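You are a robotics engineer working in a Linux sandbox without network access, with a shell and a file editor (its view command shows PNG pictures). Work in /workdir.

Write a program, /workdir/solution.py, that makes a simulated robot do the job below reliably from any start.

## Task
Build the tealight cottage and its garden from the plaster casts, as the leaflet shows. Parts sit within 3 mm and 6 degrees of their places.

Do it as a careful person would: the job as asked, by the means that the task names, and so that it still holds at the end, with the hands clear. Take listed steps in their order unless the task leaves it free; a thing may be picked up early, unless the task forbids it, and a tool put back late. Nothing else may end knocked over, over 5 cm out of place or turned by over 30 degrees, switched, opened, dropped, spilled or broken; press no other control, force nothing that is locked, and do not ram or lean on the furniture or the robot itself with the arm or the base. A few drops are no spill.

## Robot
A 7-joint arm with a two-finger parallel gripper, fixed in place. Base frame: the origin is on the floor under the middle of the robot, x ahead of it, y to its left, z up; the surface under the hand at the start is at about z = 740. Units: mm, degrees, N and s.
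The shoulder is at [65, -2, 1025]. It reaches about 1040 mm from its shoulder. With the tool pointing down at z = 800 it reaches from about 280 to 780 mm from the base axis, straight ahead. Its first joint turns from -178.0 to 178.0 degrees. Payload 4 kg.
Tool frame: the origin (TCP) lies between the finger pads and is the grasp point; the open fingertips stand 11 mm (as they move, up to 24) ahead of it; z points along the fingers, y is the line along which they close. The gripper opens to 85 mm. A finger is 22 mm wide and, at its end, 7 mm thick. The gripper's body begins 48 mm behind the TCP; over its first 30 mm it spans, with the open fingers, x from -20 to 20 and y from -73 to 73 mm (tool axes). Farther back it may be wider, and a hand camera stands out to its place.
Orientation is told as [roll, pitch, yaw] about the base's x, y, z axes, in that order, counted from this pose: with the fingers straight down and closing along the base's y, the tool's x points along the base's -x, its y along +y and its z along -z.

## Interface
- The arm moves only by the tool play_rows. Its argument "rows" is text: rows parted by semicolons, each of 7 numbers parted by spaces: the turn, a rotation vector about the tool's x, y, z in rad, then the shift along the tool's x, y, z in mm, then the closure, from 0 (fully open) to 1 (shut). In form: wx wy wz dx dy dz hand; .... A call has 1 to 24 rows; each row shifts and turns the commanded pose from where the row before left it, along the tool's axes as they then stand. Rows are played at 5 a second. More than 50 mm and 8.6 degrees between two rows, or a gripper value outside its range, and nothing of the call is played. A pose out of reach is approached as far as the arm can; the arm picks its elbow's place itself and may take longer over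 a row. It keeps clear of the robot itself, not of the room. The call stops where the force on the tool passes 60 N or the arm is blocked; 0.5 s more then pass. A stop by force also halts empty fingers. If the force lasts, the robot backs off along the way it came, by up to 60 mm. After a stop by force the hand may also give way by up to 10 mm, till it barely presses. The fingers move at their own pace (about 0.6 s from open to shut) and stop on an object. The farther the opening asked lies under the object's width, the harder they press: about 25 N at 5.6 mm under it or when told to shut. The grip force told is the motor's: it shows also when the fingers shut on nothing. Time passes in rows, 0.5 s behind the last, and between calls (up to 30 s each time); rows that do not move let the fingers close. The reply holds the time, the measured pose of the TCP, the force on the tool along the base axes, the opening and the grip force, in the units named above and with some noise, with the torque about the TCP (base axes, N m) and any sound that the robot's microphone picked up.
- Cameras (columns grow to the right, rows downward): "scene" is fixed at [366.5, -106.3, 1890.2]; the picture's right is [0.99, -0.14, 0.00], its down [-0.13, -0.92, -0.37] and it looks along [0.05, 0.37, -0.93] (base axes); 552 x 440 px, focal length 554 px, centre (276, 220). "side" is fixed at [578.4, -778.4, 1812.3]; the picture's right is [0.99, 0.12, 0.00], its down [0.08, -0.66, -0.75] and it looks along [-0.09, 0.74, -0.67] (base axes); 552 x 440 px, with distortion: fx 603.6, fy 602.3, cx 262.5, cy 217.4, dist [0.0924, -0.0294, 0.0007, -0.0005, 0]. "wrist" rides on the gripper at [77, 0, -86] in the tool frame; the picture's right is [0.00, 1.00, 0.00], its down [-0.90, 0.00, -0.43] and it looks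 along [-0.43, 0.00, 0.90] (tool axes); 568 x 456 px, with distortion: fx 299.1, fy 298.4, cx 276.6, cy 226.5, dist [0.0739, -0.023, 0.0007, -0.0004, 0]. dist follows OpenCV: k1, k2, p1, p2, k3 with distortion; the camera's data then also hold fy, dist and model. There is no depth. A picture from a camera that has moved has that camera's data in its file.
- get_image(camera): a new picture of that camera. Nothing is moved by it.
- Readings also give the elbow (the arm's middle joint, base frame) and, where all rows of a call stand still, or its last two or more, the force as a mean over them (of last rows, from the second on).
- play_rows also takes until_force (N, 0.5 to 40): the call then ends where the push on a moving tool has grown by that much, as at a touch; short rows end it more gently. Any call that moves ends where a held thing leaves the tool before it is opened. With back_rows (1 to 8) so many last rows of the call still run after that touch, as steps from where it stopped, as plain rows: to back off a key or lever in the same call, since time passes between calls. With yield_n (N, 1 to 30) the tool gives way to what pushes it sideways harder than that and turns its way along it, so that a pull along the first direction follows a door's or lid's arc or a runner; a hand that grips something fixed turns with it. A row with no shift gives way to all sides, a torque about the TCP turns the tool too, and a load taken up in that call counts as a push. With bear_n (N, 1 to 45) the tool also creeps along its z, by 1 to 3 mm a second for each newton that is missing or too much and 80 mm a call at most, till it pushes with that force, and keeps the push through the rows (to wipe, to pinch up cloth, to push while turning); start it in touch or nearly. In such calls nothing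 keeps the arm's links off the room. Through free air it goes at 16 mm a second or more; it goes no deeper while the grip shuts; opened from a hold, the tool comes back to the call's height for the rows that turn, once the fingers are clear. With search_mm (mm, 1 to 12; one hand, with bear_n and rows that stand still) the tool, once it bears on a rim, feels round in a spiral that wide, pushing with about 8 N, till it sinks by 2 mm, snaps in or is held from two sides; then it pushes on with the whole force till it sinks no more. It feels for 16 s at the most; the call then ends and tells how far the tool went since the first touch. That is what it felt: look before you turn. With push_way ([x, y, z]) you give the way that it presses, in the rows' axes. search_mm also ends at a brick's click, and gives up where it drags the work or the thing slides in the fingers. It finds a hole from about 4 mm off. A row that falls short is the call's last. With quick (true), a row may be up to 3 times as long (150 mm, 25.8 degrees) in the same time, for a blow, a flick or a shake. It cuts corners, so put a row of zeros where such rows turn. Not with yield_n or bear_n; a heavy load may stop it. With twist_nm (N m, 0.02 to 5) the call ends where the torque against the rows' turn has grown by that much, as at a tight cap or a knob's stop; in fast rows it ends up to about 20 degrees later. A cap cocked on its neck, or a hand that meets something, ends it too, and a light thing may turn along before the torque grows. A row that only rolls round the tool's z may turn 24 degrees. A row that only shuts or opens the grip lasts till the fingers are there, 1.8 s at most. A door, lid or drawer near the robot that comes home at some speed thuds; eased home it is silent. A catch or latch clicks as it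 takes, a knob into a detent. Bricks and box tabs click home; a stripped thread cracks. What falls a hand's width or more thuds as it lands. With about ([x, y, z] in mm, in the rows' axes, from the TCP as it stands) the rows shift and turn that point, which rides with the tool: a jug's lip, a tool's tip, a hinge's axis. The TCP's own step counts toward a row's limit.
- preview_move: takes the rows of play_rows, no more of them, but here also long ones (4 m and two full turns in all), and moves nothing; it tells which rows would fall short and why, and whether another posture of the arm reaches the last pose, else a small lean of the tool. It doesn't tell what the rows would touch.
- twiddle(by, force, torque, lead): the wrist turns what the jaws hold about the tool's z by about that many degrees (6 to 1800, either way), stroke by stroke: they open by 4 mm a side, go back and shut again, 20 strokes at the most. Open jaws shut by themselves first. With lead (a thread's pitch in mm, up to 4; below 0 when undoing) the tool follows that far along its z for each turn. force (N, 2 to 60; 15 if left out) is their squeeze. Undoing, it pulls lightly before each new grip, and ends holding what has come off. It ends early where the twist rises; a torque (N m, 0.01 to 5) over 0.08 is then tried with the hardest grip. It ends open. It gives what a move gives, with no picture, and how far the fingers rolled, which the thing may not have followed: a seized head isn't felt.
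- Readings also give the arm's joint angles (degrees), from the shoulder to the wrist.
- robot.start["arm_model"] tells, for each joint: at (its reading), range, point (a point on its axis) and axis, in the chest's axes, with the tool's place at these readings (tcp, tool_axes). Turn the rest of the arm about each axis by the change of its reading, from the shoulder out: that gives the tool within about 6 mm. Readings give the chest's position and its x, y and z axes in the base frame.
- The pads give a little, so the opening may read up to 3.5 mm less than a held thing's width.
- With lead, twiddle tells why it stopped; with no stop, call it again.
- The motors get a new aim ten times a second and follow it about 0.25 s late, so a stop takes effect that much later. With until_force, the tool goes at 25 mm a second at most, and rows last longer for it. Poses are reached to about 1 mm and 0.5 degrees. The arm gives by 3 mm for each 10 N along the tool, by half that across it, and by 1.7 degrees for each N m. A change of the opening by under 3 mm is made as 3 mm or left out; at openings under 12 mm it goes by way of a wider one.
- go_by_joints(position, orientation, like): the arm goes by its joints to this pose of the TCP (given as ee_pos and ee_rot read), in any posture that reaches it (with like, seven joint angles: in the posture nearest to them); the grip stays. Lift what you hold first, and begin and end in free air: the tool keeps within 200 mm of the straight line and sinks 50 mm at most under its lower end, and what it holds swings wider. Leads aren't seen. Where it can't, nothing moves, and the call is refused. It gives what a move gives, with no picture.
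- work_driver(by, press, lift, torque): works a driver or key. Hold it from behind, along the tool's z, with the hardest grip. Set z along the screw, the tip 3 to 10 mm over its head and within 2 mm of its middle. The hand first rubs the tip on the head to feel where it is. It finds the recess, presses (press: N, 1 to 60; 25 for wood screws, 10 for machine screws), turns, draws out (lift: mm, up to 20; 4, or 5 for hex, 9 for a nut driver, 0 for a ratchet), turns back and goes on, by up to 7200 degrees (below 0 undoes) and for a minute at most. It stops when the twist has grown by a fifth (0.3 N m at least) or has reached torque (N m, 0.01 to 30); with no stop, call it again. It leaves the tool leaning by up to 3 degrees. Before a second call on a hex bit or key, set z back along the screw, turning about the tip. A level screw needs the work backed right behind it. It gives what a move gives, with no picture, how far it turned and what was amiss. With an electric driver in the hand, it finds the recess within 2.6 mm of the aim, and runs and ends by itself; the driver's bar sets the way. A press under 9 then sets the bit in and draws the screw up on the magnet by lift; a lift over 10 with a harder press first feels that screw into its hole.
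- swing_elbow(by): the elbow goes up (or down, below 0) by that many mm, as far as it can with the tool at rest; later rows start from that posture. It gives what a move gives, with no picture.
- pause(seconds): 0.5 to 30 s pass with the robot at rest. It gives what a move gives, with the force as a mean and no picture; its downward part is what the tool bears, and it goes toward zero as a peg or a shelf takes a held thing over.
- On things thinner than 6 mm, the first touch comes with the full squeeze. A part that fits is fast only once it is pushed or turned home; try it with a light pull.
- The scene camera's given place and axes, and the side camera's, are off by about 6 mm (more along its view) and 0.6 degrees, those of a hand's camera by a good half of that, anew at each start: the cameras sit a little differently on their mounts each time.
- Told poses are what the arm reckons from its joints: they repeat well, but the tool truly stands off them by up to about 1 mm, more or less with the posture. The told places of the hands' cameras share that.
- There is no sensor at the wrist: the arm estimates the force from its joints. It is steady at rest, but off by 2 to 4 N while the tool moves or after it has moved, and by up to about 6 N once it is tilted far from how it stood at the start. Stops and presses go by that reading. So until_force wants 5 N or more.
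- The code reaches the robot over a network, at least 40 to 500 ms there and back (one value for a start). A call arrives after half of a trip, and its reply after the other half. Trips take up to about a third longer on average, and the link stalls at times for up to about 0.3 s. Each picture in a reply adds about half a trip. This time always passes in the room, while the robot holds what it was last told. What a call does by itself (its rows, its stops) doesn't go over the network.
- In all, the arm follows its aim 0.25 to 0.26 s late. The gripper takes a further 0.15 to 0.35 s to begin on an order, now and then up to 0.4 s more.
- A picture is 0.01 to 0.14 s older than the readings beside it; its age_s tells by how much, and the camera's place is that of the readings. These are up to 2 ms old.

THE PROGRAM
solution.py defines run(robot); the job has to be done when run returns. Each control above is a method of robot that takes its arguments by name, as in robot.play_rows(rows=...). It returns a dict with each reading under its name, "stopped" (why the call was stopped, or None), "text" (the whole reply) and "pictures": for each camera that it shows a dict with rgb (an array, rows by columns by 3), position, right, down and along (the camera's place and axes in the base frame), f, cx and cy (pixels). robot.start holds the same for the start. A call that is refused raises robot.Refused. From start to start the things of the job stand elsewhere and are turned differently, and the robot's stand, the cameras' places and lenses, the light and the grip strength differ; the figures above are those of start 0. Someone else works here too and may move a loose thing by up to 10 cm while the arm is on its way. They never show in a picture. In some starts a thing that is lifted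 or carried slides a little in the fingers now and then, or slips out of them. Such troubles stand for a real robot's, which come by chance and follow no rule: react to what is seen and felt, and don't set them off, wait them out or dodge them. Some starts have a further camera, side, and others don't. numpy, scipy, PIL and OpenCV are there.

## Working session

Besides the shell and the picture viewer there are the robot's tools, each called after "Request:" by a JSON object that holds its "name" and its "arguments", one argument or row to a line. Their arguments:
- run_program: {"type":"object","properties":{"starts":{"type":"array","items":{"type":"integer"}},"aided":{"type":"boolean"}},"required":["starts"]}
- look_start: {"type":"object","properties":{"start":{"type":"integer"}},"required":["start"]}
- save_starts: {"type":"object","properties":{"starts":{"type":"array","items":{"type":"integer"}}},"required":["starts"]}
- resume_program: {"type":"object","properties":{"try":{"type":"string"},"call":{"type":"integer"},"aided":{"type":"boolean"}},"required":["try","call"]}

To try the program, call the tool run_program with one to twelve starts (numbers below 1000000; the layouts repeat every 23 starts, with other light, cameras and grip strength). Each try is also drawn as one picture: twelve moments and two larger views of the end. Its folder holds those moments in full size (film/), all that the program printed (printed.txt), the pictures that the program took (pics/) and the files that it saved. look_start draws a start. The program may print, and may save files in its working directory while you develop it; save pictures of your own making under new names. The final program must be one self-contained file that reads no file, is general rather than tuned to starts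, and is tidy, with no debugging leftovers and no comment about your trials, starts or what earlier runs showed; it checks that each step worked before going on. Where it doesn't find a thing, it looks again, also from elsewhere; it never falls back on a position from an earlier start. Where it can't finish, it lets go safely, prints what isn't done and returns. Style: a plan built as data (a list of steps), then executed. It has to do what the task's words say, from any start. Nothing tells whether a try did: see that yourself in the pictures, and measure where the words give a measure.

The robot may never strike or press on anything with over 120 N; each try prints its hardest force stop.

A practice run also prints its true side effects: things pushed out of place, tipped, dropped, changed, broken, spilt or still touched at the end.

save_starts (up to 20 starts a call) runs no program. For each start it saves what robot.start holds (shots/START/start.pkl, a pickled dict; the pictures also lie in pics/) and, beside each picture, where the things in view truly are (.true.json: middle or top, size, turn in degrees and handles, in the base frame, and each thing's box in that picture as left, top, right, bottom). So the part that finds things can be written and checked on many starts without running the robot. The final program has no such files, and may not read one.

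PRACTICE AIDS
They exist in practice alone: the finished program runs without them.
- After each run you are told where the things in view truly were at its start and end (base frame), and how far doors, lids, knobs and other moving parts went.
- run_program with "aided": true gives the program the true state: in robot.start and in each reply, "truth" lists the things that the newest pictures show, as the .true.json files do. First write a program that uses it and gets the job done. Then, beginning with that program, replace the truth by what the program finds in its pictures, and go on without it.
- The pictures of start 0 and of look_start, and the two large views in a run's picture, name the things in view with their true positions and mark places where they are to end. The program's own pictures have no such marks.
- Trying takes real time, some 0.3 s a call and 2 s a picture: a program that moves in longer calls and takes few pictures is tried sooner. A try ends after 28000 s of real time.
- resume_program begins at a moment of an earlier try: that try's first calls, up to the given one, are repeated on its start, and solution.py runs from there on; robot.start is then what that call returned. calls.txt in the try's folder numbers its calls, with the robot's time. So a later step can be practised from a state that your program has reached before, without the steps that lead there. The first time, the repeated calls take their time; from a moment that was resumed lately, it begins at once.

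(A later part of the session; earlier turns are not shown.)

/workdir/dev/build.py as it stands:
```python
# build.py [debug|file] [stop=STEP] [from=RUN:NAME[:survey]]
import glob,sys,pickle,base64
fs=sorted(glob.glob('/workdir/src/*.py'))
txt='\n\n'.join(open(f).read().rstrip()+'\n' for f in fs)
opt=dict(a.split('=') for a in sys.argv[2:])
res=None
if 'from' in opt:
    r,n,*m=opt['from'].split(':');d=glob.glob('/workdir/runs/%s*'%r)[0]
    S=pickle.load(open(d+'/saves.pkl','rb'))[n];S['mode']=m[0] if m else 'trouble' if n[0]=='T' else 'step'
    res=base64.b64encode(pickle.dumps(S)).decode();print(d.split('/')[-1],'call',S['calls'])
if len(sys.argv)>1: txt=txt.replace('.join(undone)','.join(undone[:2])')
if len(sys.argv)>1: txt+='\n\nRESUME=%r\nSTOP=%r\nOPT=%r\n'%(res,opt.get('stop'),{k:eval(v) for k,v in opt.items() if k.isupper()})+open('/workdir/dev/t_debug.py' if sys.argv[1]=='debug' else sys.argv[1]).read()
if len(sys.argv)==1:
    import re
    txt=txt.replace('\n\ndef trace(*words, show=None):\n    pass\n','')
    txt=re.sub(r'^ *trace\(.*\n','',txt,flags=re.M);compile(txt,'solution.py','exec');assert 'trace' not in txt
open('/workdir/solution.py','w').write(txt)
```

```bash
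cd /workdir && cat src/f_plan.py; cat dev/t_debug.py
```

```text
# ---------------------------------------------------------------- choosing grasps and ways

LEAST_GAP, EASY_GAP, TRAVEL_GAP = 1.0, 6.0, 12.0
JAW_PLAY = 12
SURROUNDINGS = np.array([spin((0, 0, angle)) @ (35, 0, 0) for angle in range(0, 360, 45)])
TABLE_TOP = Thing(None, np.eye(4), Shape([box(4000, 4000, (0, TABLE))]))


def blocks(shape, T):
    return [(apply(T, s.points), s.planes[:, :3] @ T[:3, :3].T, s.ways @ T[:3, :3].T) for s in shape.material]


def separation(a, b, sweep, enough):
    """At least how far apart two convex blocks stay while the first one is swept along."""
    def along(axes):
        pa, pb, moved = a[0] @ axes.T, b[0] @ axes.T, axes @ sweep
        return np.maximum(pb.min(0) - pa.max(0) - np.maximum(moved, 0), pa.min(0) + np.minimum(moved, 0) - pb.max(0)).max()

    apart = along(np.vstack([a[1], b[1]]))
    if apart < enough:
        axes = np.cross(np.vstack([a[2], unit(sweep)])[:, None], np.vstack([a[2], b[2]])).reshape(-1, 3)
        apart = max(apart, along(unit(np.vstack([axes, b[0].mean(0) - a[0].mean(0)]))))
    return apart


class Room:
    """Things that a moving body has to keep clear of."""

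    def __init__(self, things):
        self.things = things
        self.blocks = [block for thing in things for block in blocks(*thing.body)]
        self.low = np.array([block[0].min(0) for block in self.blocks])
        self.high = np.array([block[0].max(0) for block in self.blocks])

    def gap(self, shape, T, sweep=STILL, enough=EASY_GAP):
        least = enough
        for block in blocks(shape, T):
            low, high = block[0].min(0) + np.minimum(sweep, 0), block[0].max(0) + np.maximum(sweep, 0)
            for k in np.flatnonzero(((self.low < high + least) & (self.high > low - least)).all(axis=1)):
                least = min(least, separation(block, self.blocks[k], sweep, least))
                if least < LEAST_GAP:
                    return least
        return least

    @cached_property
    def feet(self):
        """The things' outlines as seen from above."""
        return [cv2.convexHull(apply(t.T, t.shape.corners)[:, :2].astype(np.float32)) for t in self.things if t is not TABLE_TOP]

    def hides(self, tool, points):
        """The share of some points that the hand camera can't see from a pose of the tool."""
        eye = apply(tool, CAMERA_MOUNT[:3, 3])
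        return np.any([t.shape.hides(apply(inv(t.T), eye), apply(inv(t.T), points)) for t in self.things], axis=0).mean()


class Grasp:
    """The tool's pose in a part's frame, the part's width there, and the middle of the contact (tool frame)."""

    def __init__(self, kind, tool, width, contact, cost=0.0):
        self.kind, self.tool, self.width, self.contact, self.cost = kind, tool, width, contact, cost
        self.opening = int(min(width + JAW_PLAY, WIDEST))

    @cached_property
    def fits(self):
        """Whether the hand gets round the part without touching it."""
        part = Room([Thing(self.kind, np.eye(4))])
        return all(part.gap(hand_shape(o), self.tool, -80 * self.tool[:3, 2], 2.0) >= LEAST_GAP
                   for o in (self.opening, int(self.width + 4)))


@lru_cache(maxsize=None)
def grasps(kind):
    """Many ways to lay the pads on a part; those with a small or lopsided contact cost more."""
    found = []
    for grip in kind.grips:
        if grip.width > WIDEST - 6:
            continue
        closing, plane = np.eye(3)[grip.axis], np.delete(np.eye(3), grip.axis, axis=0)
        face, pad, between, family = np.float32(grip.face), pad_outline(grip.width), kind.shape.centre * closing, []
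        for angle, (rank, spot), deep, aside in itertools.product(
                np.radians(np.arange(0, 360, 10)), enumerate(grip.spots), (1, 2.5, 4, 5.5, 7.5, 10, 14), (0, -4, 4, -8, 8)):
            ahead, across = np.array([np.sin(angle), np.cos(angle)]), np.array([np.cos(angle), -np.sin(angle)])
            origin = spot + ahead * (deep - fingertips(grip.width)) + across * aside
            area, overlap = cv2.intersectConvexConvex(np.float32(origin + pad @ [across, ahead]), face)
            if area > 10:
                family.append((min(area, 380), origin, ahead @ plane, overlap.reshape(-1, 2).mean(0),
                               0.25 * rank + 0.02 * abs(aside) + 0.01 * abs(deep - 9)))
        most = max(member[0] for member in family)
        for (area, origin, z, middle, cost), side in itertools.product(family, (1, -1)):
            if area > grip.least * most:
                tool = pose(between + origin @ plane, np.array([np.cross(side * closing, z), side * closing, z]).T)
                found.append(Grasp(kind, tool, grip.width, apply(inv(tool), between + middle @ plane),
                                   grip.cost + cost + 3 * (1 - area / most) ** 1.5))
    return found


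class Station:
    """Where a part is taken or left: its poses there (any will do), the way it is drawn out, and what stands around.

    The tool may lean by about `easy_lean` degrees before that costs much. At the end of the arm's
    reach, the part itself may be tipped toward the robot by one of `tips`, about its point `pivot`;
    the open hand then also has to clear the part as it `stands`.
    """

    def __init__(self, arm, room, poses, lift, easy_lean, tips=(), pivot=STILL, stands=None):
        self.arm, self.room, self.lift, self.easy_lean, self.stands = arm, room, lift, easy_lean, stands
        outward = (poses[0][:3, 3] - arm.shoulder) * (1, 1, 0)
        tips = [0, *tips] if np.linalg.norm(outward) > arm.upper + arm.fore - 60 and len(poses) <= 4 else [0]
        self.poses = np.array([about(apply(T, pivot), tip * np.cross(unit(outward), UP)) @ T for tip in tips for T in poses])
        self.costs = np.repeat([tip and 0.8 + 0.25 * tip for tip in tips], len(poses))

    def estimate(self, options):
        """Costs by reach, lean and turn alone, for each of some grasps (rows) and each of the poses (columns)."""
        T = self.poses[None] @ np.array([grasp.tool for grasp in options])[:, None]
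        widths = np.array([int(grasp.width) for grasp in options])
        leaning = np.degrees(np.arccos(np.clip(-T[..., 2, 2], -1, 1)))
        free = leaning < 62
        for width in set(widths):
            some, corners = free & (widths == width)[:, None], hand_shape(width).corners
            free[some] = (T[some][:, 2, :3] @ corners[ConvexHull(corners).vertices].T).min(1) + T[some][:, 2, 3] > TABLE + LEAST_GAP
        T, costs = T[free], np.where(free, self.costs + (leaning / self.easy_lean) ** 2, np.inf)
        turning = np.linalg.norm(T[:, :3, :3] - self.arm.pose[:3, :3], axis=(1, 2))
        liftable = self.arm.posture(shift(*self.lift) @ T).slack > 5
        costs[free] += np.where(liftable, self.arm.strain(T) + np.minimum(turning / 2, 0.15), np.inf)
        return costs

    def choose(self, grasp, estimates, limit=np.inf):
        """The cheapest pose at which the hand has room with this grasp, and its cost."""
        best = (limit, None)
        for k in np.argsort(estimates):
            if estimates[k] >= best[0]:
                break
            T = self.poses[k] @ grasp.tool
            gap = self.room.gap(hand_shape(int(grasp.width)), T, self.lift)
            if gap >= LEAST_GAP:
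                gap = self.room.gap(hand_shape(grasp.opening), T, -70 * T[:3, 2], gap)
            if gap >= LEAST_GAP and self.costs[k] and self.stands:
                gap = min(gap, 3 * Room([self.stands]).gap(hand_shape(grasp.opening), T, -70 * T[:3, 2], 2.0) - 2 * LEAST_GAP)
            if gap >= LEAST_GAP:
                middle = apply(self.poses[k], grasp.kind.shape.centre) + 0.2 * self.lift
                blind = self.room.hides(T, [middle]) + self.room.hides(T, middle + SURROUNDINGS)
                cost = estimates[k] + 1.2 * (1 - gap / EASY_GAP) ** 2 + 1.5 * blind
                if cost < best[0]:
                    best = (cost, self.poses[k])
        return best

    def suit(self, grasp):
        return self.choose(grasp, self.estimate([grasp])[0])


Move = namedtuple("Move", "cost grasp source target")


def best_move(kind, source, target, limit):
    """The cheapest grasp that serves at both stations, or None if all cost more than the limit."""
    options = grasps(kind)
    here, there = source.estimate(options), target.estimate(options)
    bounds = here.min(1) + there.min(1) + [grasp.cost for grasp in options]
    best = None
    for n in np.argsort(bounds):
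        grasp = options[n]
        if bounds[n] >= limit - 0.1:
            break
        end_cost, end = target.choose(grasp, there[n], limit - grasp.cost - here[n].min())
        start_cost, start = source.choose(grasp, here[n], limit - grasp.cost - end_cost) if end is not None else (0, None)
        if start is not None and grasp.fits:
            limit = grasp.cost + start_cost + end_cost
            best = Move(limit, grasp, start, end)
    return best


def clear_way(path, bodies, room, margin):
    """Whether bodies that ride on the tool keep a margin all along a path."""
    return all(room.gap(shape, a @ T, b[:3, 3] - a[:3, 3], margin) >= margin
               for a, b in zip(path, path[1:] + path[-1:]) for shape, T in bodies)


def route(arm, goal, bodies, room, pace):
    """The lowest way from the tool's pose to a goal: up, round the robot, and down.

    A long way also stays above any loose thing, which may have been moved since it was seen.
    """
    start = arm.pose
    if np.linalg.norm((goal - start)[:2, 3]) > 60:
        room = Room(room.things + [Thing(None, shift(z=LOOSE_HEIGHT - TRAVEL_GAP / 2), TABLE_TOP.shape)])
    for level in min(start[2, 3], goal[2, 3]) + np.r_[0:120:20, 120:400:35]:
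        a, b = (arm.within_reach(shift(z=level - T[2, 3]) @ T) if level > T[2, 3] else T for T in (start, goal))
        arc = [arm.within_reach(T) for T in arm.arc(a, b, arm.roll, pace)]
        if clear_way([a] + arc, bodies, room, TRAVEL_GAP):
            return line(start, a, 30 * pace) + arc + line(arc[-1], goal, 30 * pace)
    raise Trouble("there is no clear way")
def _debug():
    import pickle,time,traceback,base64
    global trace,run
    np.set_printoptions(precision=2,suppress=True,linewidth=200,legacy='1.25')
    calls=[];log=[];lines=[];shows=[];state={'calls':0};saves={}
    KINDS={k.name:k for k in PARTS+[BASE,RACK]}
    look=Arm.look
    def mylook(self):
        v=look(self);v.index=len(log);log.append(('v',cv2.imencode('.png',v.rgb)[1],v.told,v.opening));return v
    Arm.look=mylook
    def pack(t): return t and (t.kind and t.kind.name,t.T,None if t.kind else t.shape.corners)
    def unpack(p): return p and (Thing(KINDS[p[0]],p[1]) if p[0] else Thing(None,p[1],Shape([Solid(p[2])])))
    def save(name):
        b=state['b']
        saves[name]=dict(calls=state['calls'],base=pack(b.base),rack=pack(b.rack),loose=[pack(t) for t in b.loose],clutter=[pack(t) for t in b.clutter],
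            built={s.name:T for s,T in b.built.items()},corr=b.arm.correction,bias=b.arm.bias,table=b.table,outline=b.outline,closure=b.arm.closure,strength=b.arm.strength,
            mishaps=list(b.mishaps),scene=state['scene'],hold=b.held and (pack(b.held.was),(b.held.grasp.tool,b.held.grasp.width,b.held.grasp.contact),b.held.first,b.held.taken_at,b.held.T),step=state.get('step'))
    init=Builder.__init__
    def myinit(self,robot):
        if RESUME:
            S=pickle.loads(base64.b64decode(RESUME));state['calls']=S['calls'];state['first']=S['step']
            robot.start['pictures']=dict(robot.start.get('pictures') or {},**S['scene'])
        state['scene']={k:dict(v) for k,v in robot.start['pictures'].items()}
        init(self,robot);state['b']=self
        if RESUME:
            self.base,self.rack=unpack(S['base']),unpack(S['rack']);self.loose=[unpack(p) for p in S['loose']];self.clutter=[unpack(p) for p in S['clutter']]
            self.built={STEPS[n]:T for n,T in S['built'].items()};self.arm.correction=S['corr'];self.table=S['table'];self.calibrated=True;self.arm.closure=S['closure']
            self.arm.bias=S['bias'];self.mishaps=S.get('mishaps') or [self.arm.pose[:3,3]]*(S['mode']=='trouble')
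            h=S.get('hold') or S.get('held') and ((S['held'][0],S['taken']@S['held'][1],None),S['grasp'][1:],S['held'][1],S['taken'],S['held'][1])
            if h: self.held=Held(unpack(h[0]),Grasp(KINDS[h[0][0]],*h[1]),h[2],h[3]);self.held.T=h[4]
            self.arm.strength=S.get('strength',25);self.arm.gauge_strength=lambda:None
            survey=self.survey
            def first(): 
                self.survey=survey
                if S['mode']=='trouble': self.free_hand();survey()
                if S['mode']=='survey': survey()
            self.survey=first
    Builder.__init__=myinit
    see=Builder.see_through
    def mysee(self,step):
        if step in self.built: return
        state['step']=step.name;save(step.name);lines.append('STEP %s @%d'%(step.name,state['calls']));see(self,step)
        if step.name==STOP: raise KeyboardInterrupt
    Builder.see_through=mysee
    def trace(*w,show=None):
        tag=''
        if w[0]=='STEP': return
        if w[0]=='TROUBLE':
            n='T%d'%sum(k[0]=='T' for k in saves);save(n);w=w+(n,'@%d'%state['calls'])
        if show:
            v,shape,T,others=show;tag='[%d/%d] '%(len(shows),v.index)
            shows.append((v.index,v.edges_of(shape,T,others)[1],str(w[0]),T))
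        lines.append(tag+' '.join(str(x) for x in w))
    class Counted:
        def __init__(self,robot): self.r=robot;self.start=dict(robot.start);self.Refused=robot.Refused
        def __getattr__(self,n):
            f=getattr(self.r,n)
            def g(**k):
                state['calls']+=1;r=f(**k);state['clock']=r.get('clock')
                t=r.get('text','');calls.append((n,k,{a:b for a,b in r.items() if a!='pictures'}))
                extra=[l for l in t.split('\n') if 'sound' in l or 'heard' in l or 'thud' in l]
                if extra: lines.append('SOUND @%d '%state['calls']+' '.join(extra))
                if r.get('stopped') and 'as much as was asked' not in r['stopped']: lines.append('STOP @%d '%state['calls']+r['stopped'])
                return r
            return g
    real=run
    def run(robot):
        t0=time.process_time()
        try: real(Counted(robot))
        except KeyboardInterrupt: pass
        except Exception:
            lines.append(traceback.format_exc());print('CRASH',lines[-1][-120:])
        b=state['b']
        print('built',len(b.built),'N',b.arm.strength,'presses',sum(l.startswith('pressed') for l in lines))
        open('trace.txt','w').write('\n'.join(lines)+'\ncpu %.0f\n'%(time.process_time()-t0))
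        pickle.dump((log,{k:v for k,v in state['scene']['wrist'].items() if k!='rgb'}),open('log.pkl','wb'))
        pickle.dump((shows,b.arm.correction),open('shows.pkl','wb'));pickle.dump(calls,open('calls.pkl','wb'));pickle.dump(saves,open('saves.pkl','wb'))
_debug()
if 'BIAS' in OPT:
    _sight=Builder.sight
    def _biased(self,step,turned):
        a=np.radians(137*PLAN.index(step));return shift(np.cos(a)*OPT['BIAS'],np.sin(a)*OPT['BIAS'],0)@_sight(self,step,turned)
    Builder.sight=_biased
if 'DROP' in OPT:
    import zlib
    _insert=Builder.insert;_D={}
    def _dropping(self,step,move):
        arm=self.arm
        if not _D:
            _D['rng']=np.random.default_rng(zlib.crc32(self.robot.start['pictures']['wrist']['rgb'].tobytes())+int(OPT.get('SEED',0)))
            p=np.array([{TEALIGHT:0.3,RIDGE:0.5,SLAB:0.4,POST:0.6}.get(s.kind,1) for s in PLAN]);p[:int(OPT.get('FIRST',0))]=0
            _D['steps']=set(_D['rng'].choice(20,int(OPT['DROP']),replace=False,p=p/p.sum()))
        rng=_D['rng'];n=PLAN.index(step)
        if n not in _D['steps']: return _insert(self,step,move)
        _D['steps'].remove(n);u=rng.uniform()
        if u<0.45:
            T=arm.within_reach(shift(*rng.normal(size=2)*8,rng.uniform(10,40))@about(arm.pose[:3,3],rng.normal(size=3)*12)@arm.pose)
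            arm.move(line(arm.pose,shift(z=25)@arm.pose,15)+line(shift(z=25)@arm.pose,shift(z=10)@T,15))
        else:
            way=(self.base.T@step.place)[:3,:3]@step.way
            path=route(arm,shift(*way*(step.depth+15))@move.target@inv(self.held.T),self.riders(),self.room(),0.6)
            arm.move(path[:max(1,int(len(path)*(rng.uniform(0.15,0.8) if u<0.85 else 1)))])
        trace('DROPPED',step.name,round(u,2),(arm.pose@self.held.T)[:3,3].round())
        arm.jaws(min(arm.opening+20,85))
        raise Trouble('dropped')
    Builder.insert=_dropping
```

```bash
cd /workdir && sed -n 1,330p src/g_build.py
```

```text
# ---------------------------------------------------------------- building

SURVEY_HEIGHT = 1050.0
SURVEY_RINGS = [[(350, 30), (640, 20)], [(420, 23), (700, 17)], [(380, 26), (540, 22), (680, 19)]]
FARTHEST = 940.0
ATTEMPTS = 8
GATE = 1.5
TOUCH = 6.0
EASY_MOVE, HARDEST_MOVE, REGRASP_COST = 3.3, 9.3, 1.2


class Held(Thing):
    """A part in the hand. Its pose is in the tool's frame; `was` is the part as it stood before."""

    def __init__(self, was, grasp, T, taken_at):
        super().__init__(was.kind, T)
        self.was, self.grasp, self.first, self.taken_at = was, grasp, T, taken_at

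    @property
    def steady(self):
        """Whether it has neither slid far nor swung between the pads."""
        contact = shift(*self.grasp.contact)
        moved = offset(contact, self.T @ inv(self.first) @ contact)
        return np.linalg.norm(moved[:3]) < 9 and abs(moved[4]) < 2.7


class Unsteady(Trouble):
    """The part is still in the hand, but has to be grasped anew."""


class Builder:
    """Keeps track of what stands where, and carries out the steps of the plan."""

    def __init__(self, robot):
        self.robot, self.arm = robot, Arm(robot)
        self.outline = table_outline(View(robot.start["pictures"]["scene"]))
        self.rings = itertools.cycle(SURVEY_RINGS)
        self.calibrated = False
        self.base = self.rack = self.table = None
        self.loose, self.clutter, self.mishaps = [], [], []
        self.built = {}
        self.held = None

    # What stands where. Built parts are kept in the base's frame and the held part in the tool's.

    def standing(self):
        return {step.name: Thing(step.kind, self.base.T @ T) for step, T in self.built.items()}

    def things(self, without=None):
        fixed = [thing for thing in (self.base, self.rack) if thing]
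        return [t for t in fixed + list(self.standing().values()) + self.loose + self.clutter if t is not without]

    def room(self, without=None):
        return Room([TABLE_TOP] + self.things(without))

    def bodies(self, views, without=None):
        """What may hide edges in these pictures."""
        carried = [(self.held.shape, views[-1].tool @ self.held.T)] if self.held and without is not self.held else []
        return carried + [t.body for t in self.things(without) if t.kind and not (without and np.allclose(t.T, without.T))]

    def undone(self):
        return [step for step in PLAN if step not in self.built]

    def missing(self):
        """The kinds of the parts that are still needed but have not been found."""
        return list((Counter(step.kind for step in self.undone()) - Counter(thing.kind for thing in self.loose)).elements())

    def riders(self):
        return [(hand_shape(int(self.arm.opening)), np.eye(4))] + ([self.held.body] if self.held else [])

    # Getting about and looking

    def travel(self, goal):
        if self.arm.twisted:
            self.rise()
        self.arm.move(route(self.arm, goal, self.riders(), self.room(), 0.6 if self.held else 1.0), rest=2)
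        self.arm.raise_elbow()

    def rise(self):
        arm = self.arm
        arm.raise_elbow()
        stopped = arm.play(line(arm.pose, arm.within_reach(shift(z=SURVEY_HEIGHT - arm.pose[2, 3]) @ arm.pose)), rest=1)
        if stopped or arm.twisted:
            arm.unwind()

    def look_at(self, point, distance, earlier=()):
        """Takes a picture of a point, from a direction unlike those of the earlier pictures."""
        arm, room, options = self.arm, self.room(), []
        azimuth, now = heading(point - arm.shoulder), arm.polar(arm.pose, arm.roll)[5]
        for side, tilt, twist in itertools.product((0, -20, 20), range(-60, 11, 10), range(-135, 136, 45)):
            T = arm.from_polar([azimuth, 0, 0, side, tilt, twist])
            sight = (T @ CAMERA_MOUNT)[:3, :3] @ unit([0, -0.1, 1])
            T = shift(*(point - distance * sight - (T @ CAMERA_MOUNT)[:3, 3])) @ T
            slant = np.degrees(np.arccos(-sight[2]))
            alike = sum(np.exp(-(np.linalg.norm(sight - unit(point - view.eye)) / 0.45) ** 2) for view in earlier)
            options.append((arm.strain(T) + ((slant - 20) / 18) ** 2 + 3 * alike + abs(side) / 60 + abs(twist - now) / 250, T))
        options = [T for cost, T in sorted(options, key=lambda option: option[0]) if np.isfinite(cost)]
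        for height, T in itertools.product((60, 150), options):
            if not room.hides(T, [point + height * UP]) and clear_way([T], self.riders(), room, TRAVEL_GAP):
                self.travel(T)
                return arm.look()
        if distance < 350:
            return self.look_at(point, distance + 50, earlier)
        raise Trouble("there is no place to look from")

    def look_round(self, point, distance, count):
        views = []
        for _ in range(count):
            views.append(self.look_at(point, distance, views))
        return views

    def sweep(self):
        """Pictures from above the whole table, taken along rings round the robot; other rings each time."""
        arm, views = self.arm, []
        self.rise()
        arm.jaws(WIDEST)
        for radius, step in next(self.rings):
            stops = [arm.from_polar([azimuth, radius, SURVEY_HEIGHT, 0, -25.5, 0]) for azimuth in range(96, -97, -step)]
            stops = [T for T in stops if cv2.pointPolygonTest(self.outline, (T @ CAMERA_MOUNT)[:2, 3].tolist(), True) > -90]
            if stops and np.linalg.norm((stops[-1] - arm.pose)[:3, 3]) < np.linalg.norm((stops[0] - arm.pose)[:3, 3]):
                stops.reverse()
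            for T in stops:
                for _ in range(2):
                    if arm.twisted:
                        arm.unwind()
                    if not arm.play(arm.arc(arm.pose, T, arm.roll), rest=2):
                        break
                arm.raise_elbow()
                views.append(arm.look())
        return views

    def survey(self):
        """Lists all that stands on the table, and looks again while something is missing."""
        for _ in range(3):
            try:
                views = self.sweep()
                self.table = table_tint(views)
                self.place_base(views)
                self.take_stock(views)
                return
            except Trouble as trouble:
                print(f"Looking again: {trouble}.")
        if not self.calibrated:
            raise Trouble("the base was not found")

    def place_base(self, views):
        """Finds the base. The first time, it also calibrates the hand camera on it."""
        if self.calibrated and self.base_shows([most_central(views, self.base.centre)]):
            return
        chart = Chart(views, self.table)
        found = chart.find([BASE])
        if not found:
            raise Trouble("the base was not found")
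        guesses = [found[0].T, found[0].T @ BASE.twins[0]]
        self.base = Thing(BASE, max(guesses, key=lambda T: T[:3, 0] @ (self.base or found[0]).T[:3, 0]))
        self.rack, self.loose, self.clutter = None, [], chart.leaflet(self.arm.shoulder) + chart.clutter()
        if self.calibrated:
            return self.pin_down(self.base, self.look_round(self.base.centre, 300, 3))
        azimuth, radius = self.arm.polar(self.base.T)[:2]
        near = []
        for twist in (-135, -45, 45, 135):
            self.travel(self.arm.from_polar([azimuth, min(radius, 640), TABLE + 130, 0, 0, twist]))
            near.append(self.arm.look())
        near.append(self.look_at(self.base.centre, 230, near))
        support, T, correction = calibrate(views, near, self.base.T)
        trace("calibrated", round(support, 2), offset(np.eye(4), correction).round(2))
        if support < 0.75:
            raise Lost(self.base)
        self.base.T, self.arm.correction, self.calibrated = T, correction, True
        for view in views:
            view.T = view.told @ correction

    def take_stock(self, views):
        """Finds the rack, the parts that are still needed, and the clutter."""
        chart = Chart(views, self.table)
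        for thing in [self.base, *self.standing().values()]:
            chart.explain(thing)
        leaflet = chart.leaflet(self.arm.shoulder)
        self.rack, self.loose = next(iter(chart.find([RACK])), None), []
        self.clutter = leaflet + chart.clutter()
        if self.rack and set(self.missing()) & set(RACKED):
            close = self.look_round(self.rack.centre + 20 * UP, 270, 3)
            self.rack.T = locate(RACK, self.rack.T, close, [5, 5, 0, 0, 0, 4], reaches=(10, 6, 4, 2, 2)).T
            self.loose = racked_parts(self.rack, close, self.missing())
        for thing in self.loose:
            chart.explain(thing)
        self.loose += chart.find(self.missing(), self.credible)
        self.clutter = leaflet + chart.clutter()
        if self.missing() and self.mishaps:
            self.find_strays(chart, leaflet)
            self.clutter = leaflet + chart.clutter()
        trace("stock", len(self.clutter), [(t.kind.name, *t.centre[:2].round(), round(lean(t.T))) for t in self.loose])
        if self.missing():
            raise Trouble("no " + ", ".join(kind.name for kind in self.missing()) + " in sight")

    def credible(self, thing):
        """Whether a part that seems to stand somewhere is within reach, and has not misled before."""
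        return self.arm.polar(thing.T)[1] < FARTHEST and all(np.linalg.norm(thing.centre - place) > 8 for place in self.mishaps)

    def find_strays(self, chart, leaflet):
        """Looks closely for missing parts, which may have fallen in any pose: in the place that is next to be
        filled, where things went wrong, and wherever the table is covered by something of their colour."""
        def apart(a, b):
            return np.linalg.norm((a - b)[:2])

        step, searched = self.undone()[0], []
        seat = Thing(step.kind, self.base.T @ step.place)
        if step.kind in self.missing() and self.sits(step, self.look_round(seat.centre, 230, 3), 0.6):
            self.built[step] = step.place
        patches = [place for place in chart.patches_like(self.missing()) if apart(place, self.arm.shoulder) < FARTHEST]
        for place in self.mishaps[-1:] + sorted(patches, key=lambda place: apart(place, self.mishaps[-1]))[:3] + self.mishaps[-2:-5:-1]:
            if self.missing() and all(apart(place, other) > 50 for other in searched):
                searched.append(place)
                with contextlib.suppress(Trouble):
                    self.search(place, chart, leaflet)

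    def search(self, place, chart, leaflet):
        views = self.look_round(np.r_[place[:2], TABLE + 20], 230, 4)
        for kind in self.missing():
            thing = find_fallen(kind, place, views, leaflet + [t for t in self.things() if t.kind], self.table, self.outline)
            if thing:
                self.loose.append(thing)
                chart.explain(thing)

    def pin_down(self, thing, views):
        """Refines a loose part's pose. Returns whether that pose clearly beats those that look like it."""
        kind, others = thing.kind, self.bodies(views, thing)
        corners, sigmas = kind.shape.corners, [5, 5, 0.2, 0.1, 0.1, 8]
        guesses = [shift(z=apply(thing.T, corners)[:, 2].min() - apply(T, corners)[:, 2].min()) @ T for T in lookalikes(kind, thing.T)]
        step = np.degrees(3.5 / np.linalg.norm((apply(thing.T, corners) - thing.centre)[:, :2], axis=1).max())
        yaws = [0] if len(views) > 1 or kind.turns is ROUND and lean(thing.T) < 1 else step * np.arange(-2, 3)
        for reaches in ((7, 4, 2.5, 2), (14, 10, 7, 4, 2.5, 2)):
            fits = [surest(locate(kind, about(thing.centre, yaw * UP) @ T, views, sigmas, others, reaches) for yaw in yaws) for T in guesses]
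            best = surest(fits)
            other = locate(kind, lengthwise(kind, best.T, views, others, 2 * reaches[0]), views, sigmas, others, (3, 2, 2))
            best = other if other.support > best.support + 0.08 else best
            trace("pin", kind.name, round(best.support, 2), np.round([f.evidence for f in fits]), offset(thing.T, best.T).round(1), show=(views[-1], kind.shape, best.T, others))
            if best.support > 0.6:
                thing.T = best.T
                return lead(fits) > 8 and best.support > 0.68
        raise Lost(thing)

    def examine(self, thing, views):
        """Pins a part down, with further pictures from elsewhere while it is unclear."""
        while len(views) < 4:
            with contextlib.suppress(Lost):
                if self.pin_down(thing, views):
                    return
            views.append(self.look_at(thing.centre, 200, views))
        self.pin_down(thing, views)

    # Choosing what to do

    def source(self, thing, room):
        poses = [thing.T @ turn(z=angle) for angle in thing.kind.turns]
        return Station(self.arm, room, poses, 40 * UP, 45, (2, 4, 7, 10, 14, 18),
                       STILL if thing.kind in RACKED else thing.shape.centre, thing)

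    def target(self, step, room):
        place = self.base.T @ step.place
        poses = [place @ turn(z=angle) for angle in step.kind.turns]
        return Station(self.arm, room, poses, (step.depth + 15) * place[:3, :3] @ step.way, 25, (1.5, 3, 4.5, 6, 8))

    def free_spot(self, thing, room):
        """A bare spot on the table within easy reach, as near to a thing as may be."""
        azimuth, options = self.arm.polar(thing.T)[0], []
        for turned, radius in itertools.product(range(-90, 91, 4), range(380, 641, 20)):
            spot = self.arm.from_polar([azimuth + turned, radius, TABLE, 0, 0, 0])[:3, 3]
            free = min([cv2.pointPolygonTest(self.outline, spot[:2].tolist(), True)]
                       + [-cv2.pointPolygonTest(foot, spot[:2].tolist(), True) for foot in room.feet])
            short = max(thing.shape.radius + 55 - free, 0)
            options.append((short / 10 + np.linalg.norm(spot - thing.centre) / 250 + abs(radius - 520) / 150, tuple(spot)))
        return shift(*min(options)[1])

    def free_slots(self, kind):
        """The poses in which a part of this kind could stand in the rack."""
        slots = [self.rack.T @ slot for slot in SLOTS] if self.rack and kind in RACKED else []
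        return [T @ turn(z=angle) for T in slots for angle in kind.turns
                if all(np.linalg.norm((thing.centre - T[:3, 3])[:2]) > 25 for thing in self.loose)]

    def next_move(self, thing, step):
        """A move straight to the part's place, or else one to a spot where it can be grasped better.

        A fallen part that can't be stood upright in one move is first brought into another of its rests.
        """
        kind, room = thing.kind, self.room(thing)
        source, target = self.source(thing, room), self.target(step, room)
        direct = best_move(kind, source, target, HARDEST_MOVE)
        best = (direct.cost if direct else 2 * HARDEST_MOVE, direct, True)
        if best[0] < EASY_MOVE:
            return best
        spot, stops = self.free_spot(thing, room), []
        for rest in (*kind.rests, kind.shape.lying(thing.T)):
            for yaw in range(0, 360, 360 if kind.turns is ROUND and lean(rest) < 1 else 45):
                bench = self.source(Thing(kind, spot @ turn(z=yaw) @ rest), room)
                onward = best_move(kind, bench, target, min(best[0] - REGRASP_COST, HARDEST_MOVE))
                first = onward and best_move(kind, source, bench, min(best[0] - REGRASP_COST - onward.cost, HARDEST_MOVE))
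                stops += list(bench.poses) if onward else []
                if first:
                    best = (first.cost + onward.cost + REGRASP_COST, first, False)
            if best[1] or not stops:
                break
            target = Station(self.arm, room, stops, 40 * UP, 45)
        return best

    # Taking and setting

    def hover(self, thing, tool, farthest=120):
        """The tool drawn back from a grasp till it is above the part."""
        rise = thing.top + 12 - apply(tool, hand_shape(40).corners)[:, 2].min()
        return self.arm.within_reach(tool @ shift(z=-np.clip(rise / -tool[2, 2], 35, farthest)))

    def take(self, thing, step):
        """Looks closely at a part, grasps and lifts it. Returns the move that it was grasped for."""
        arm, views = self.arm, []
        for _ in range(6):
            _, move, final = self.next_move(thing, step)
            if not move:
                raise Trouble("no grasp suits it", thing)
            above = self.hover(thing, move.source @ move.grasp.tool)
            if views and np.linalg.norm(offset(arm.pose, above)) < 14:
                break
            if abs(arm.opening - move.grasp.opening) > 3:
                arm.jaws(move.grasp.opening)
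            self.travel(above)
            views.append(arm.look())
            self.examine(thing, views)
        else:
            raise Lost(thing)
        grasp, tool = move.grasp, move.source @ move.grasp.tool
```

```bash
cd /workdir && sed -n 331,640p src/g_build.py
```

```text
        thing.T = likest(thing.kind, thing.T, move.source)
        trace("grasp", final, round(move.cost, 1), grasp.width, "lean", round(180 - lean(tool)), round(180 - lean(move.target @ grasp.tool)), "tips", round(lean(move.source)), round(lean(move.target)))
        if abs(arm.opening - grasp.opening) > 3:
            arm.jaws(grasp.opening)
        arm.move(line(arm.pose, self.hover(thing, tool)), rest=0)
        arm.move(line(arm.pose, tool, 5), until_force=TOUCH + 3)
        if np.linalg.norm(offset(tool, arm.pose)[:3]) > 0.8:
            arm.move([arm.nearest(tool, [grasp.contact], [1], tool[:3, 2])])
        views.append(arm.look())
        support, T, _ = locate(thing.kind, thing.T, views[-1:], [1, 1, 0.2, 0.1, 0.1, 1], self.bodies(views, thing), (4, 2.5, 2))
        trace("between", round(support, 2), offset(thing.T, T).round(2), offset(tool, arm.pose).round(2), show=(views[-1], thing.shape, T, ()))
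        if support < 0.4:
            raise Lost(thing)
        inside = inv(arm.pose) @ T
        arm.grip(grasp.width)
        trace("opening", arm.opening, arm.squeeze, arm.force)
        if not arm.holds(grasp.width):
            raise Trouble("the fingers did not close on it as expected", thing)
        slip = offset(np.eye(4), inside @ grasp.tool) * (1, 0, 1, 0, 1, 0)
        self.loose.remove(thing)
        self.held = Held(thing, grasp, nudge(slip) @ inv(grasp.tool), arm.pose)
        arm.move(line(arm.pose, shift(z=30) @ arm.pose, 10), rest=2)
        self.check_hold(arm.look())
        return move, final

    def check_hold(self, view):
        """Measures how the part sits between the fingers, and returns its pose in the tool's frame."""
        held, others, readings = self.held, self.bodies([view], self.held), []
        if not self.arm.carries:
            raise Trouble("the part has slipped out of the fingers")
        downs = [0] + [np.degrees(np.arctan2(-T[2, 0], -T[2, 2])) for T in (held.taken_at, view.tool)]
        for doubt, (merit, slip) in zip((0, 0.14, 0.27), slips(view, held.shape, held.T, held.grasp.contact, downs, others)):
            support, T, _ = locate(held.kind, view.tool @ slip @ held.T, [view], [0.3, 0.3, 0.2, 0.3, 0.2, 0.3], others,
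                                   (4, 2.5, 2, 2), view.tool @ shift(*held.grasp.contact))
            readings.append((merit + support - doubt, support, slip, T))
            if readings[-1][0] > 1.1:
                break
        merit, support, slip, T = max(readings, key=lambda reading: reading[0])
        trace("hold" if np.allclose(slip, np.eye(4)) else "hold SLID", round(support, 2), np.round([r[0] for r in readings], 2), offset(np.eye(4), slip)[::2].round(1), offset(view.tool @ slip @ held.T, T), show=(view, held.shape, T, others))
        if support > 0.38:
            held.T = slip @ held.T
            if held.steady and self.arm.holds(held.grasp.width):
                return inv(view.tool) @ T
        raise Unsteady("it has shifted in the fingers")

    def base_shows(self, views):
        """Whether the base shows where it was last seen; if so, its pose is brought up to date."""
        others, fits = self.bodies(views, self.base), []
        for x, y in lattice((0, -2, 2), (0, -2, 2)):
            fits.append(locate(BASE, self.base.T @ shift(x, y), views, [2, 2, 0.7, 0.15, 0.15, 1], others, (6, 3, 2, 2)))
            if fits[-1].support > 0.8:
                break
        support, T, _ = surest(fits)
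        trace("base", round(support, 2), offset(self.base.T, T).round(2))
        if support > 0.5:
            self.base.T = T
        return support > 0.5

    def sight(self, step, turned):
        """Looks at the held part and its place. Returns the tool's pose that seats it."""
        view = self.arm.look()
        hold = self.check_hold(view)
        if not self.base_shows([view]):
            raise Lost(self.base)
        place = self.base.T @ step.place
        if step.guides:
            tops, moves = [], []
            for name in step.guides:
                guide = self.standing()[name]
                support, T, _ = locate(guide.kind, guide.T, [view], [0.4, 0.4, 0.1, 0.2, 0.2, 0.7], self.bodies([view], guide), (3, 2, 2))
                top = (0, 0, guide.shape.corners[:, 2].max() - 7)
                nominal = apply(self.base.T @ STEPS[name].place, top)
                tops.append(nominal)
                moves.append((apply(T, top) - nominal) * (1, 1, 0))
                trace("guide", name, round(support, 2), (moves[-1] @ self.base.T[:3, :3]).round(2), show=(view, guide.shape, T, self.bodies([view], guide)))
            between = tops[-1] - tops[0]
            yaw = wrap(heading(between + moves[-1] - moves[0]) - heading(between))
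            place = shift(*np.mean(moves, axis=0)) @ pose(place[:3, 3], spin((0, 0, yaw)) @ place[:3, :3])
        return place @ turned @ inv(hold)

    def insert(self, step, move):
        """Carries the held part to its place and lets it down into it."""
        arm, way = self.arm, (self.base.T @ step.place)[:3, :3] @ step.way
        turned = inv(self.base.T @ step.place) @ move.target
        self.travel(shift(*way * (step.depth + 15)) @ move.target @ inv(self.held.T))
        corners = step.kind.shape.corners
        low, high = corners[corners[:, 2] < 1].min(0), corners[corners[:, 2] < 1].max(0)
        outline = [(x, y, z) for z in (0, step.depth) for x in (low[0], high[0]) for y in (low[1], high[1])]
        tipped = np.tan(np.radians(lean(turned)))
        weights, drop = np.repeat([1, 0.15], 4), max(step.depth - 2 / max(tipped, 0.01), 0)
        near_enough = drop + np.clip(step.depth - 4.5, 1.5, 7)
        for attempt in range(4):
            for looks in range(6):
                seat, points = self.sight(step, turned), apply(self.held.T, outline)
                gate = shift(*way * (step.depth + GATE)) @ seat
                miss = (apply(arm.pose, points[:4]) - apply(gate, points[:4])).mean(0)
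                trace("miss", (miss @ self.base.T[:3, :3]).round(2), offset(gate, arm.pose)[3:].round(2), "stray %.2f" % stray(arm.pose, gate, points, weights, way))
                aim = arm.nearest(gate, points, weights, way)
                now, best = (stray(T, gate, points, weights, way) for T in (arm.pose, aim))
                if abs(miss @ way) < 1.1 and now < max(best + 0.06, 0.2 + 0.03 * looks):
                    break
                arm.move(line(arm.pose, shift(*way * 2) @ aim, 6) + [shift(*way) @ aim, aim], rest=2)
            start, left = arm.pose, (arm.pose[:3, 3] - seat[:3, 3]) @ way - max(drop, 0.4)
            depths = sorted({*np.arange(1, min(left, 5.5)), *np.arange(8, left - 6, 4), *np.arange(left, max(left - 4.5, 5.5), -1), left})
            stopped = arm.play([shift(*-way * depth) @ start for depth in depths], rest=1, until_force=TOUCH)
            miss = (apply(arm.pose, points[:4]) - apply(seat, points[:4])).mean(0)
            trace("pressed", stopped, arm.force, miss @ self.base.T[:3, :3], "depth", step.depth)
            if attempt and miss @ way > max(near_enough, step.depth - 4):
                stopped = arm.play([], rest=2, bear_n=TOUCH, search_mm=2, push_way=(-way @ arm.pose[:3, :3]).tolist())
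                miss = (apply(arm.pose, points[:4]) - apply(seat, points[:4])).mean(0)
                trace("felt", stopped, arm.force, miss @ self.base.T[:3, :3], "depth", step.depth)
            if miss @ way < near_enough:
                return
            arm.move(line(arm.pose, shift(*way * (step.depth + GATE + 2 - miss @ way)) @ arm.pose, 6), rest=2)
        raise Trouble("it does not go in")

    def set_down(self, target):
        """Stands the held part on the table or in a slot of the rack."""
        arm, kind = self.arm, self.held.kind
        self.travel(shift(z=28) @ target @ inv(self.held.T))
        with contextlib.suppress(Unsteady):
            self.check_hold(arm.look())
        for aside in (0, 1, -1, 0) if kind in RACKED else (0,):
            tool = target @ shift(y=aside) @ inv(self.held.T)
            arm.move(line(arm.pose, shift(z=26) @ tool, 6))
            arm.play([shift(z=z) @ tool for z in np.r_[24:4:-2, 4:-2.5:-0.7]], rest=1, until_force=TOUCH)
            trace("down", (arm.pose - tool)[:3, 3], arm.force)
            if arm.pose[2, 3] < tool[2, 3] + 7:
                break
        self.let_go()
        return Thing(kind, target)

    def put_back(self):
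        """Sets the held part down where it was taken, or else wherever the hand has room."""
        arm, held, room = self.arm, self.held, self.room()
        kind, part = held.kind, Thing(held.kind, arm.pose @ held.T)
        grasp = Grasp(kind, inv(held.T), held.grasp.width, held.grasp.contact)

        def suiting(poses):
            return Station(arm, room, poses, 40 * UP, 45).suit(grasp)[1] if poses else None

        origin = held.taken_at @ held.first
        if not self.base.underlies(held.was.centre) and suiting([origin]) is not None:
            self.set_down(origin)
            return held.was
        spot = self.free_spot(part, room)
        poses = [spot @ turn(z=yaw) @ rest for rest in kind.rests for yaw in range(0, 360, 30)]
        as_held = pose(spot[:3, 3] - apply(pose(rotation=part.T[:3, :3]), kind.shape.corners).min(0) * UP, part.T[:3, :3])
        return self.set_down(next((T for T in map(suiting, (self.free_slots(kind), poses[:12], poses)) if T is not None), as_held))

    def let_go(self):
        """Opens the hand and draws it back."""
        arm = self.arm
        thing = Thing(self.held.kind, arm.pose @ self.held.T)
        arm.jaws(self.held.grasp.opening)
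        self.held = None
        arm.move(line(arm.pose, self.hover(thing, arm.pose, 70), 15), rest=2)

    def sits(self, step, views, least_support=0.45):
        """Whether a part shows in its place. If it shows beside it or turned wrongly, it counts as loose again."""
        place = Thing(step.kind, self.base.T @ step.place)
        others = self.bodies(views, place)
        while True:
            fits = [locate(step.kind, T, views, [1.5, 1.5, 1.5, 1.5, 1.5, 2], others, (5, 3, 2, 2)) for T in lookalikes(step.kind, place.T)]
            if len(views) > 2 or surest(fits).support > 0.55 and lead(fits) > (6 if surest(fits) is fits[0] else 12):
                break
            views = views + [self.look_at(place.centre, 200, views)]
        support, T, _ = surest(fits)
        miss = offset(place.T, T)
        trace("verify", step.name, round(support, 2), miss.round(2), np.round([f.evidence for f in fits]), show=(views[-1], place.shape, T, others))
        if support > least_support and np.linalg.norm(miss[:3]) < 2.5 and np.linalg.norm(miss[3:]) < 5:
            return True
        if support > 0.6:
            self.loose.append(Thing(step.kind, T))
        return False

    def pick(self, step):
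        """The loose part that is easiest to use for a step; one that lies on the base comes first."""
        parts = [thing for thing in self.loose if thing.kind is step.kind]
        if len(parts) == 1:
            return parts[0]
        return min(parts, key=lambda thing: self.next_move(thing, step)[0] - HARDEST_MOVE * self.base.underlies(thing.centre))

    def carry_out(self, step):
        for _ in range(9):
            try:
                move, final = self.take(self.pick(step), step)
                if not final:
                    self.loose.append(self.set_down(move.target))
                    continue
                self.insert(step, move)
            except Unsteady as trouble:
                print(f"{step.name}: {trouble}.")
                trace("UNSTEADY")
                self.loose.append(self.put_back())
                continue
            self.let_go()
            views, known = [self.arm.look()], len(self.loose)
            if not self.base_shows(views):
                raise Lost(self.base)
            if self.sits(step, views):
                self.built[step] = step.place
                return
            if len(self.loose) == known:
                break
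        raise Trouble("it does not sit in its place")

    def free_hand(self):
        """Sets down whatever the hand still holds, and leaves it open."""
        arm = self.arm
        arm.play([], rest=3)
        if self.held and arm.carries:
            arm.play(line(arm.pose, shift(z=30) @ arm.pose, 10))
            with contextlib.suppress(Trouble):
                self.put_back()
        if self.held and arm.carries:
            arm.play(line(arm.pose, shift(z=TABLE - arm.pose[2, 3]) @ arm.pose, 5), until_force=TOUCH)
        self.held = None
        arm.jaws(min(arm.opening + JAW_PLAY, WIDEST))

    def see_through(self, step):
        """Carries out a step; after a mishap it takes stock anew and tries again."""
        for attempt in range(ATTEMPTS):
            try:
                if attempt:
                    self.free_hand()
                    self.survey()
                if step in self.built:
                    return
                if any(thing.kind is step.kind for thing in self.loose):
                    return self.carry_out(step)
                if attempt:
                    break
            except (Trouble, self.robot.Refused) as trouble:
                print(f"{step.name}: {trouble}.")
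                thing = getattr(trouble, "thing", None)
                self.mishaps.append(thing.centre if thing else self.arm.pose[:3, 3])
                trace("TROUBLE", trouble)
        raise Trouble(f"the {step.name} could not be set")

    def inspect(self):
        """Looks the cottage over. Returns the steps whose parts show to be out of place, and counts them as undone.

        The outermost parts tell of those that they cover and rest on.
        """
        views = self.look_round(self.base.centre + 50 * UP, 280, 4)
        if not self.base_shows(views):
            self.survey()
            views = self.look_round(self.base.centre + 50 * UP, 280, 4)
        faulty = []
        for step, thing in zip(list(self.built), self.standing().values()):
            shown = sum(view.edges_of(*thing.body, self.bodies([view], thing))[3].sum() for view in views)
            trace("shown", step.name, round(shown))
            if step.kind in OUTERMOST and shown > 40 and not self.sits(step, views):
                faulty.append(step)
                self.mishaps.append(thing.centre + 20 * UP)
        for step in faulty:
            del self.built[step]
        return faulty

    def retire(self):
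        """Frees the hand and lifts it clear of the work."""
        for action in (self.free_hand, self.rise):
            with contextlib.suppress(Trouble, self.robot.Refused):
                action()


class Lost(Trouble):
    """A thing is not where it was last seen."""

    def __init__(self, thing):
        super().__init__(f"the {thing.kind.name} is not where it was", thing)


def most_central(views, point):
    return min(views, key=lambda view: np.linalg.norm(view.project(point) - view.size * (0.5, 0.4)))


def surest(sightings):
    return max(sightings, key=lambda sighting: sighting.evidence)


def lead(sightings):
    """By how much evidence the surest sighting beats the next."""
    return -np.diff(sorted([-np.inf] + [sighting.evidence for sighting in sightings], reverse=True))[0]


def likest(kind, T, other):
    """Of the poses in which a part looks the same, the one nearest to another pose."""
    return min((T @ turn(z=angle) for angle in kind.turns), key=lambda same: np.linalg.norm(offset(same, other)[3:]))


def run(robot):
    builder = Builder(robot)
    try:
        builder.arm.gauge_strength()
        builder.survey()
        for step in PLAN:
            builder.see_through(step)
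        for step in builder.inspect():
            builder.see_through(step)
    except (Trouble, robot.Refused) as trouble:
        print(f"Stopping: {trouble}.")
    builder.retire()
    undone = [step.name for step in builder.undone()]
    print("Not done: " + ", ".join(undone) + "." if undone else "The cottage and its garden are built.")
```

```bash
cd /workdir && python3 dev/build.py debug && tail -c 300 solution.py && grep -n "^OPT" solution.py
```

```text
rs(),self.room(),0.6)
            arm.move(path[:max(1,int(len(path)*(rng.uniform(0.15,0.8) if u<0.85 else 1)))])
        trace('DROPPED',step.name,round(u,2),(arm.pose@self.held.T)[:3,3].round())
        arm.jaws(min(arm.opening+20,85))
        raise Trouble('dropped')
    Builder.insert=_dropping
2162:OPT={}
```

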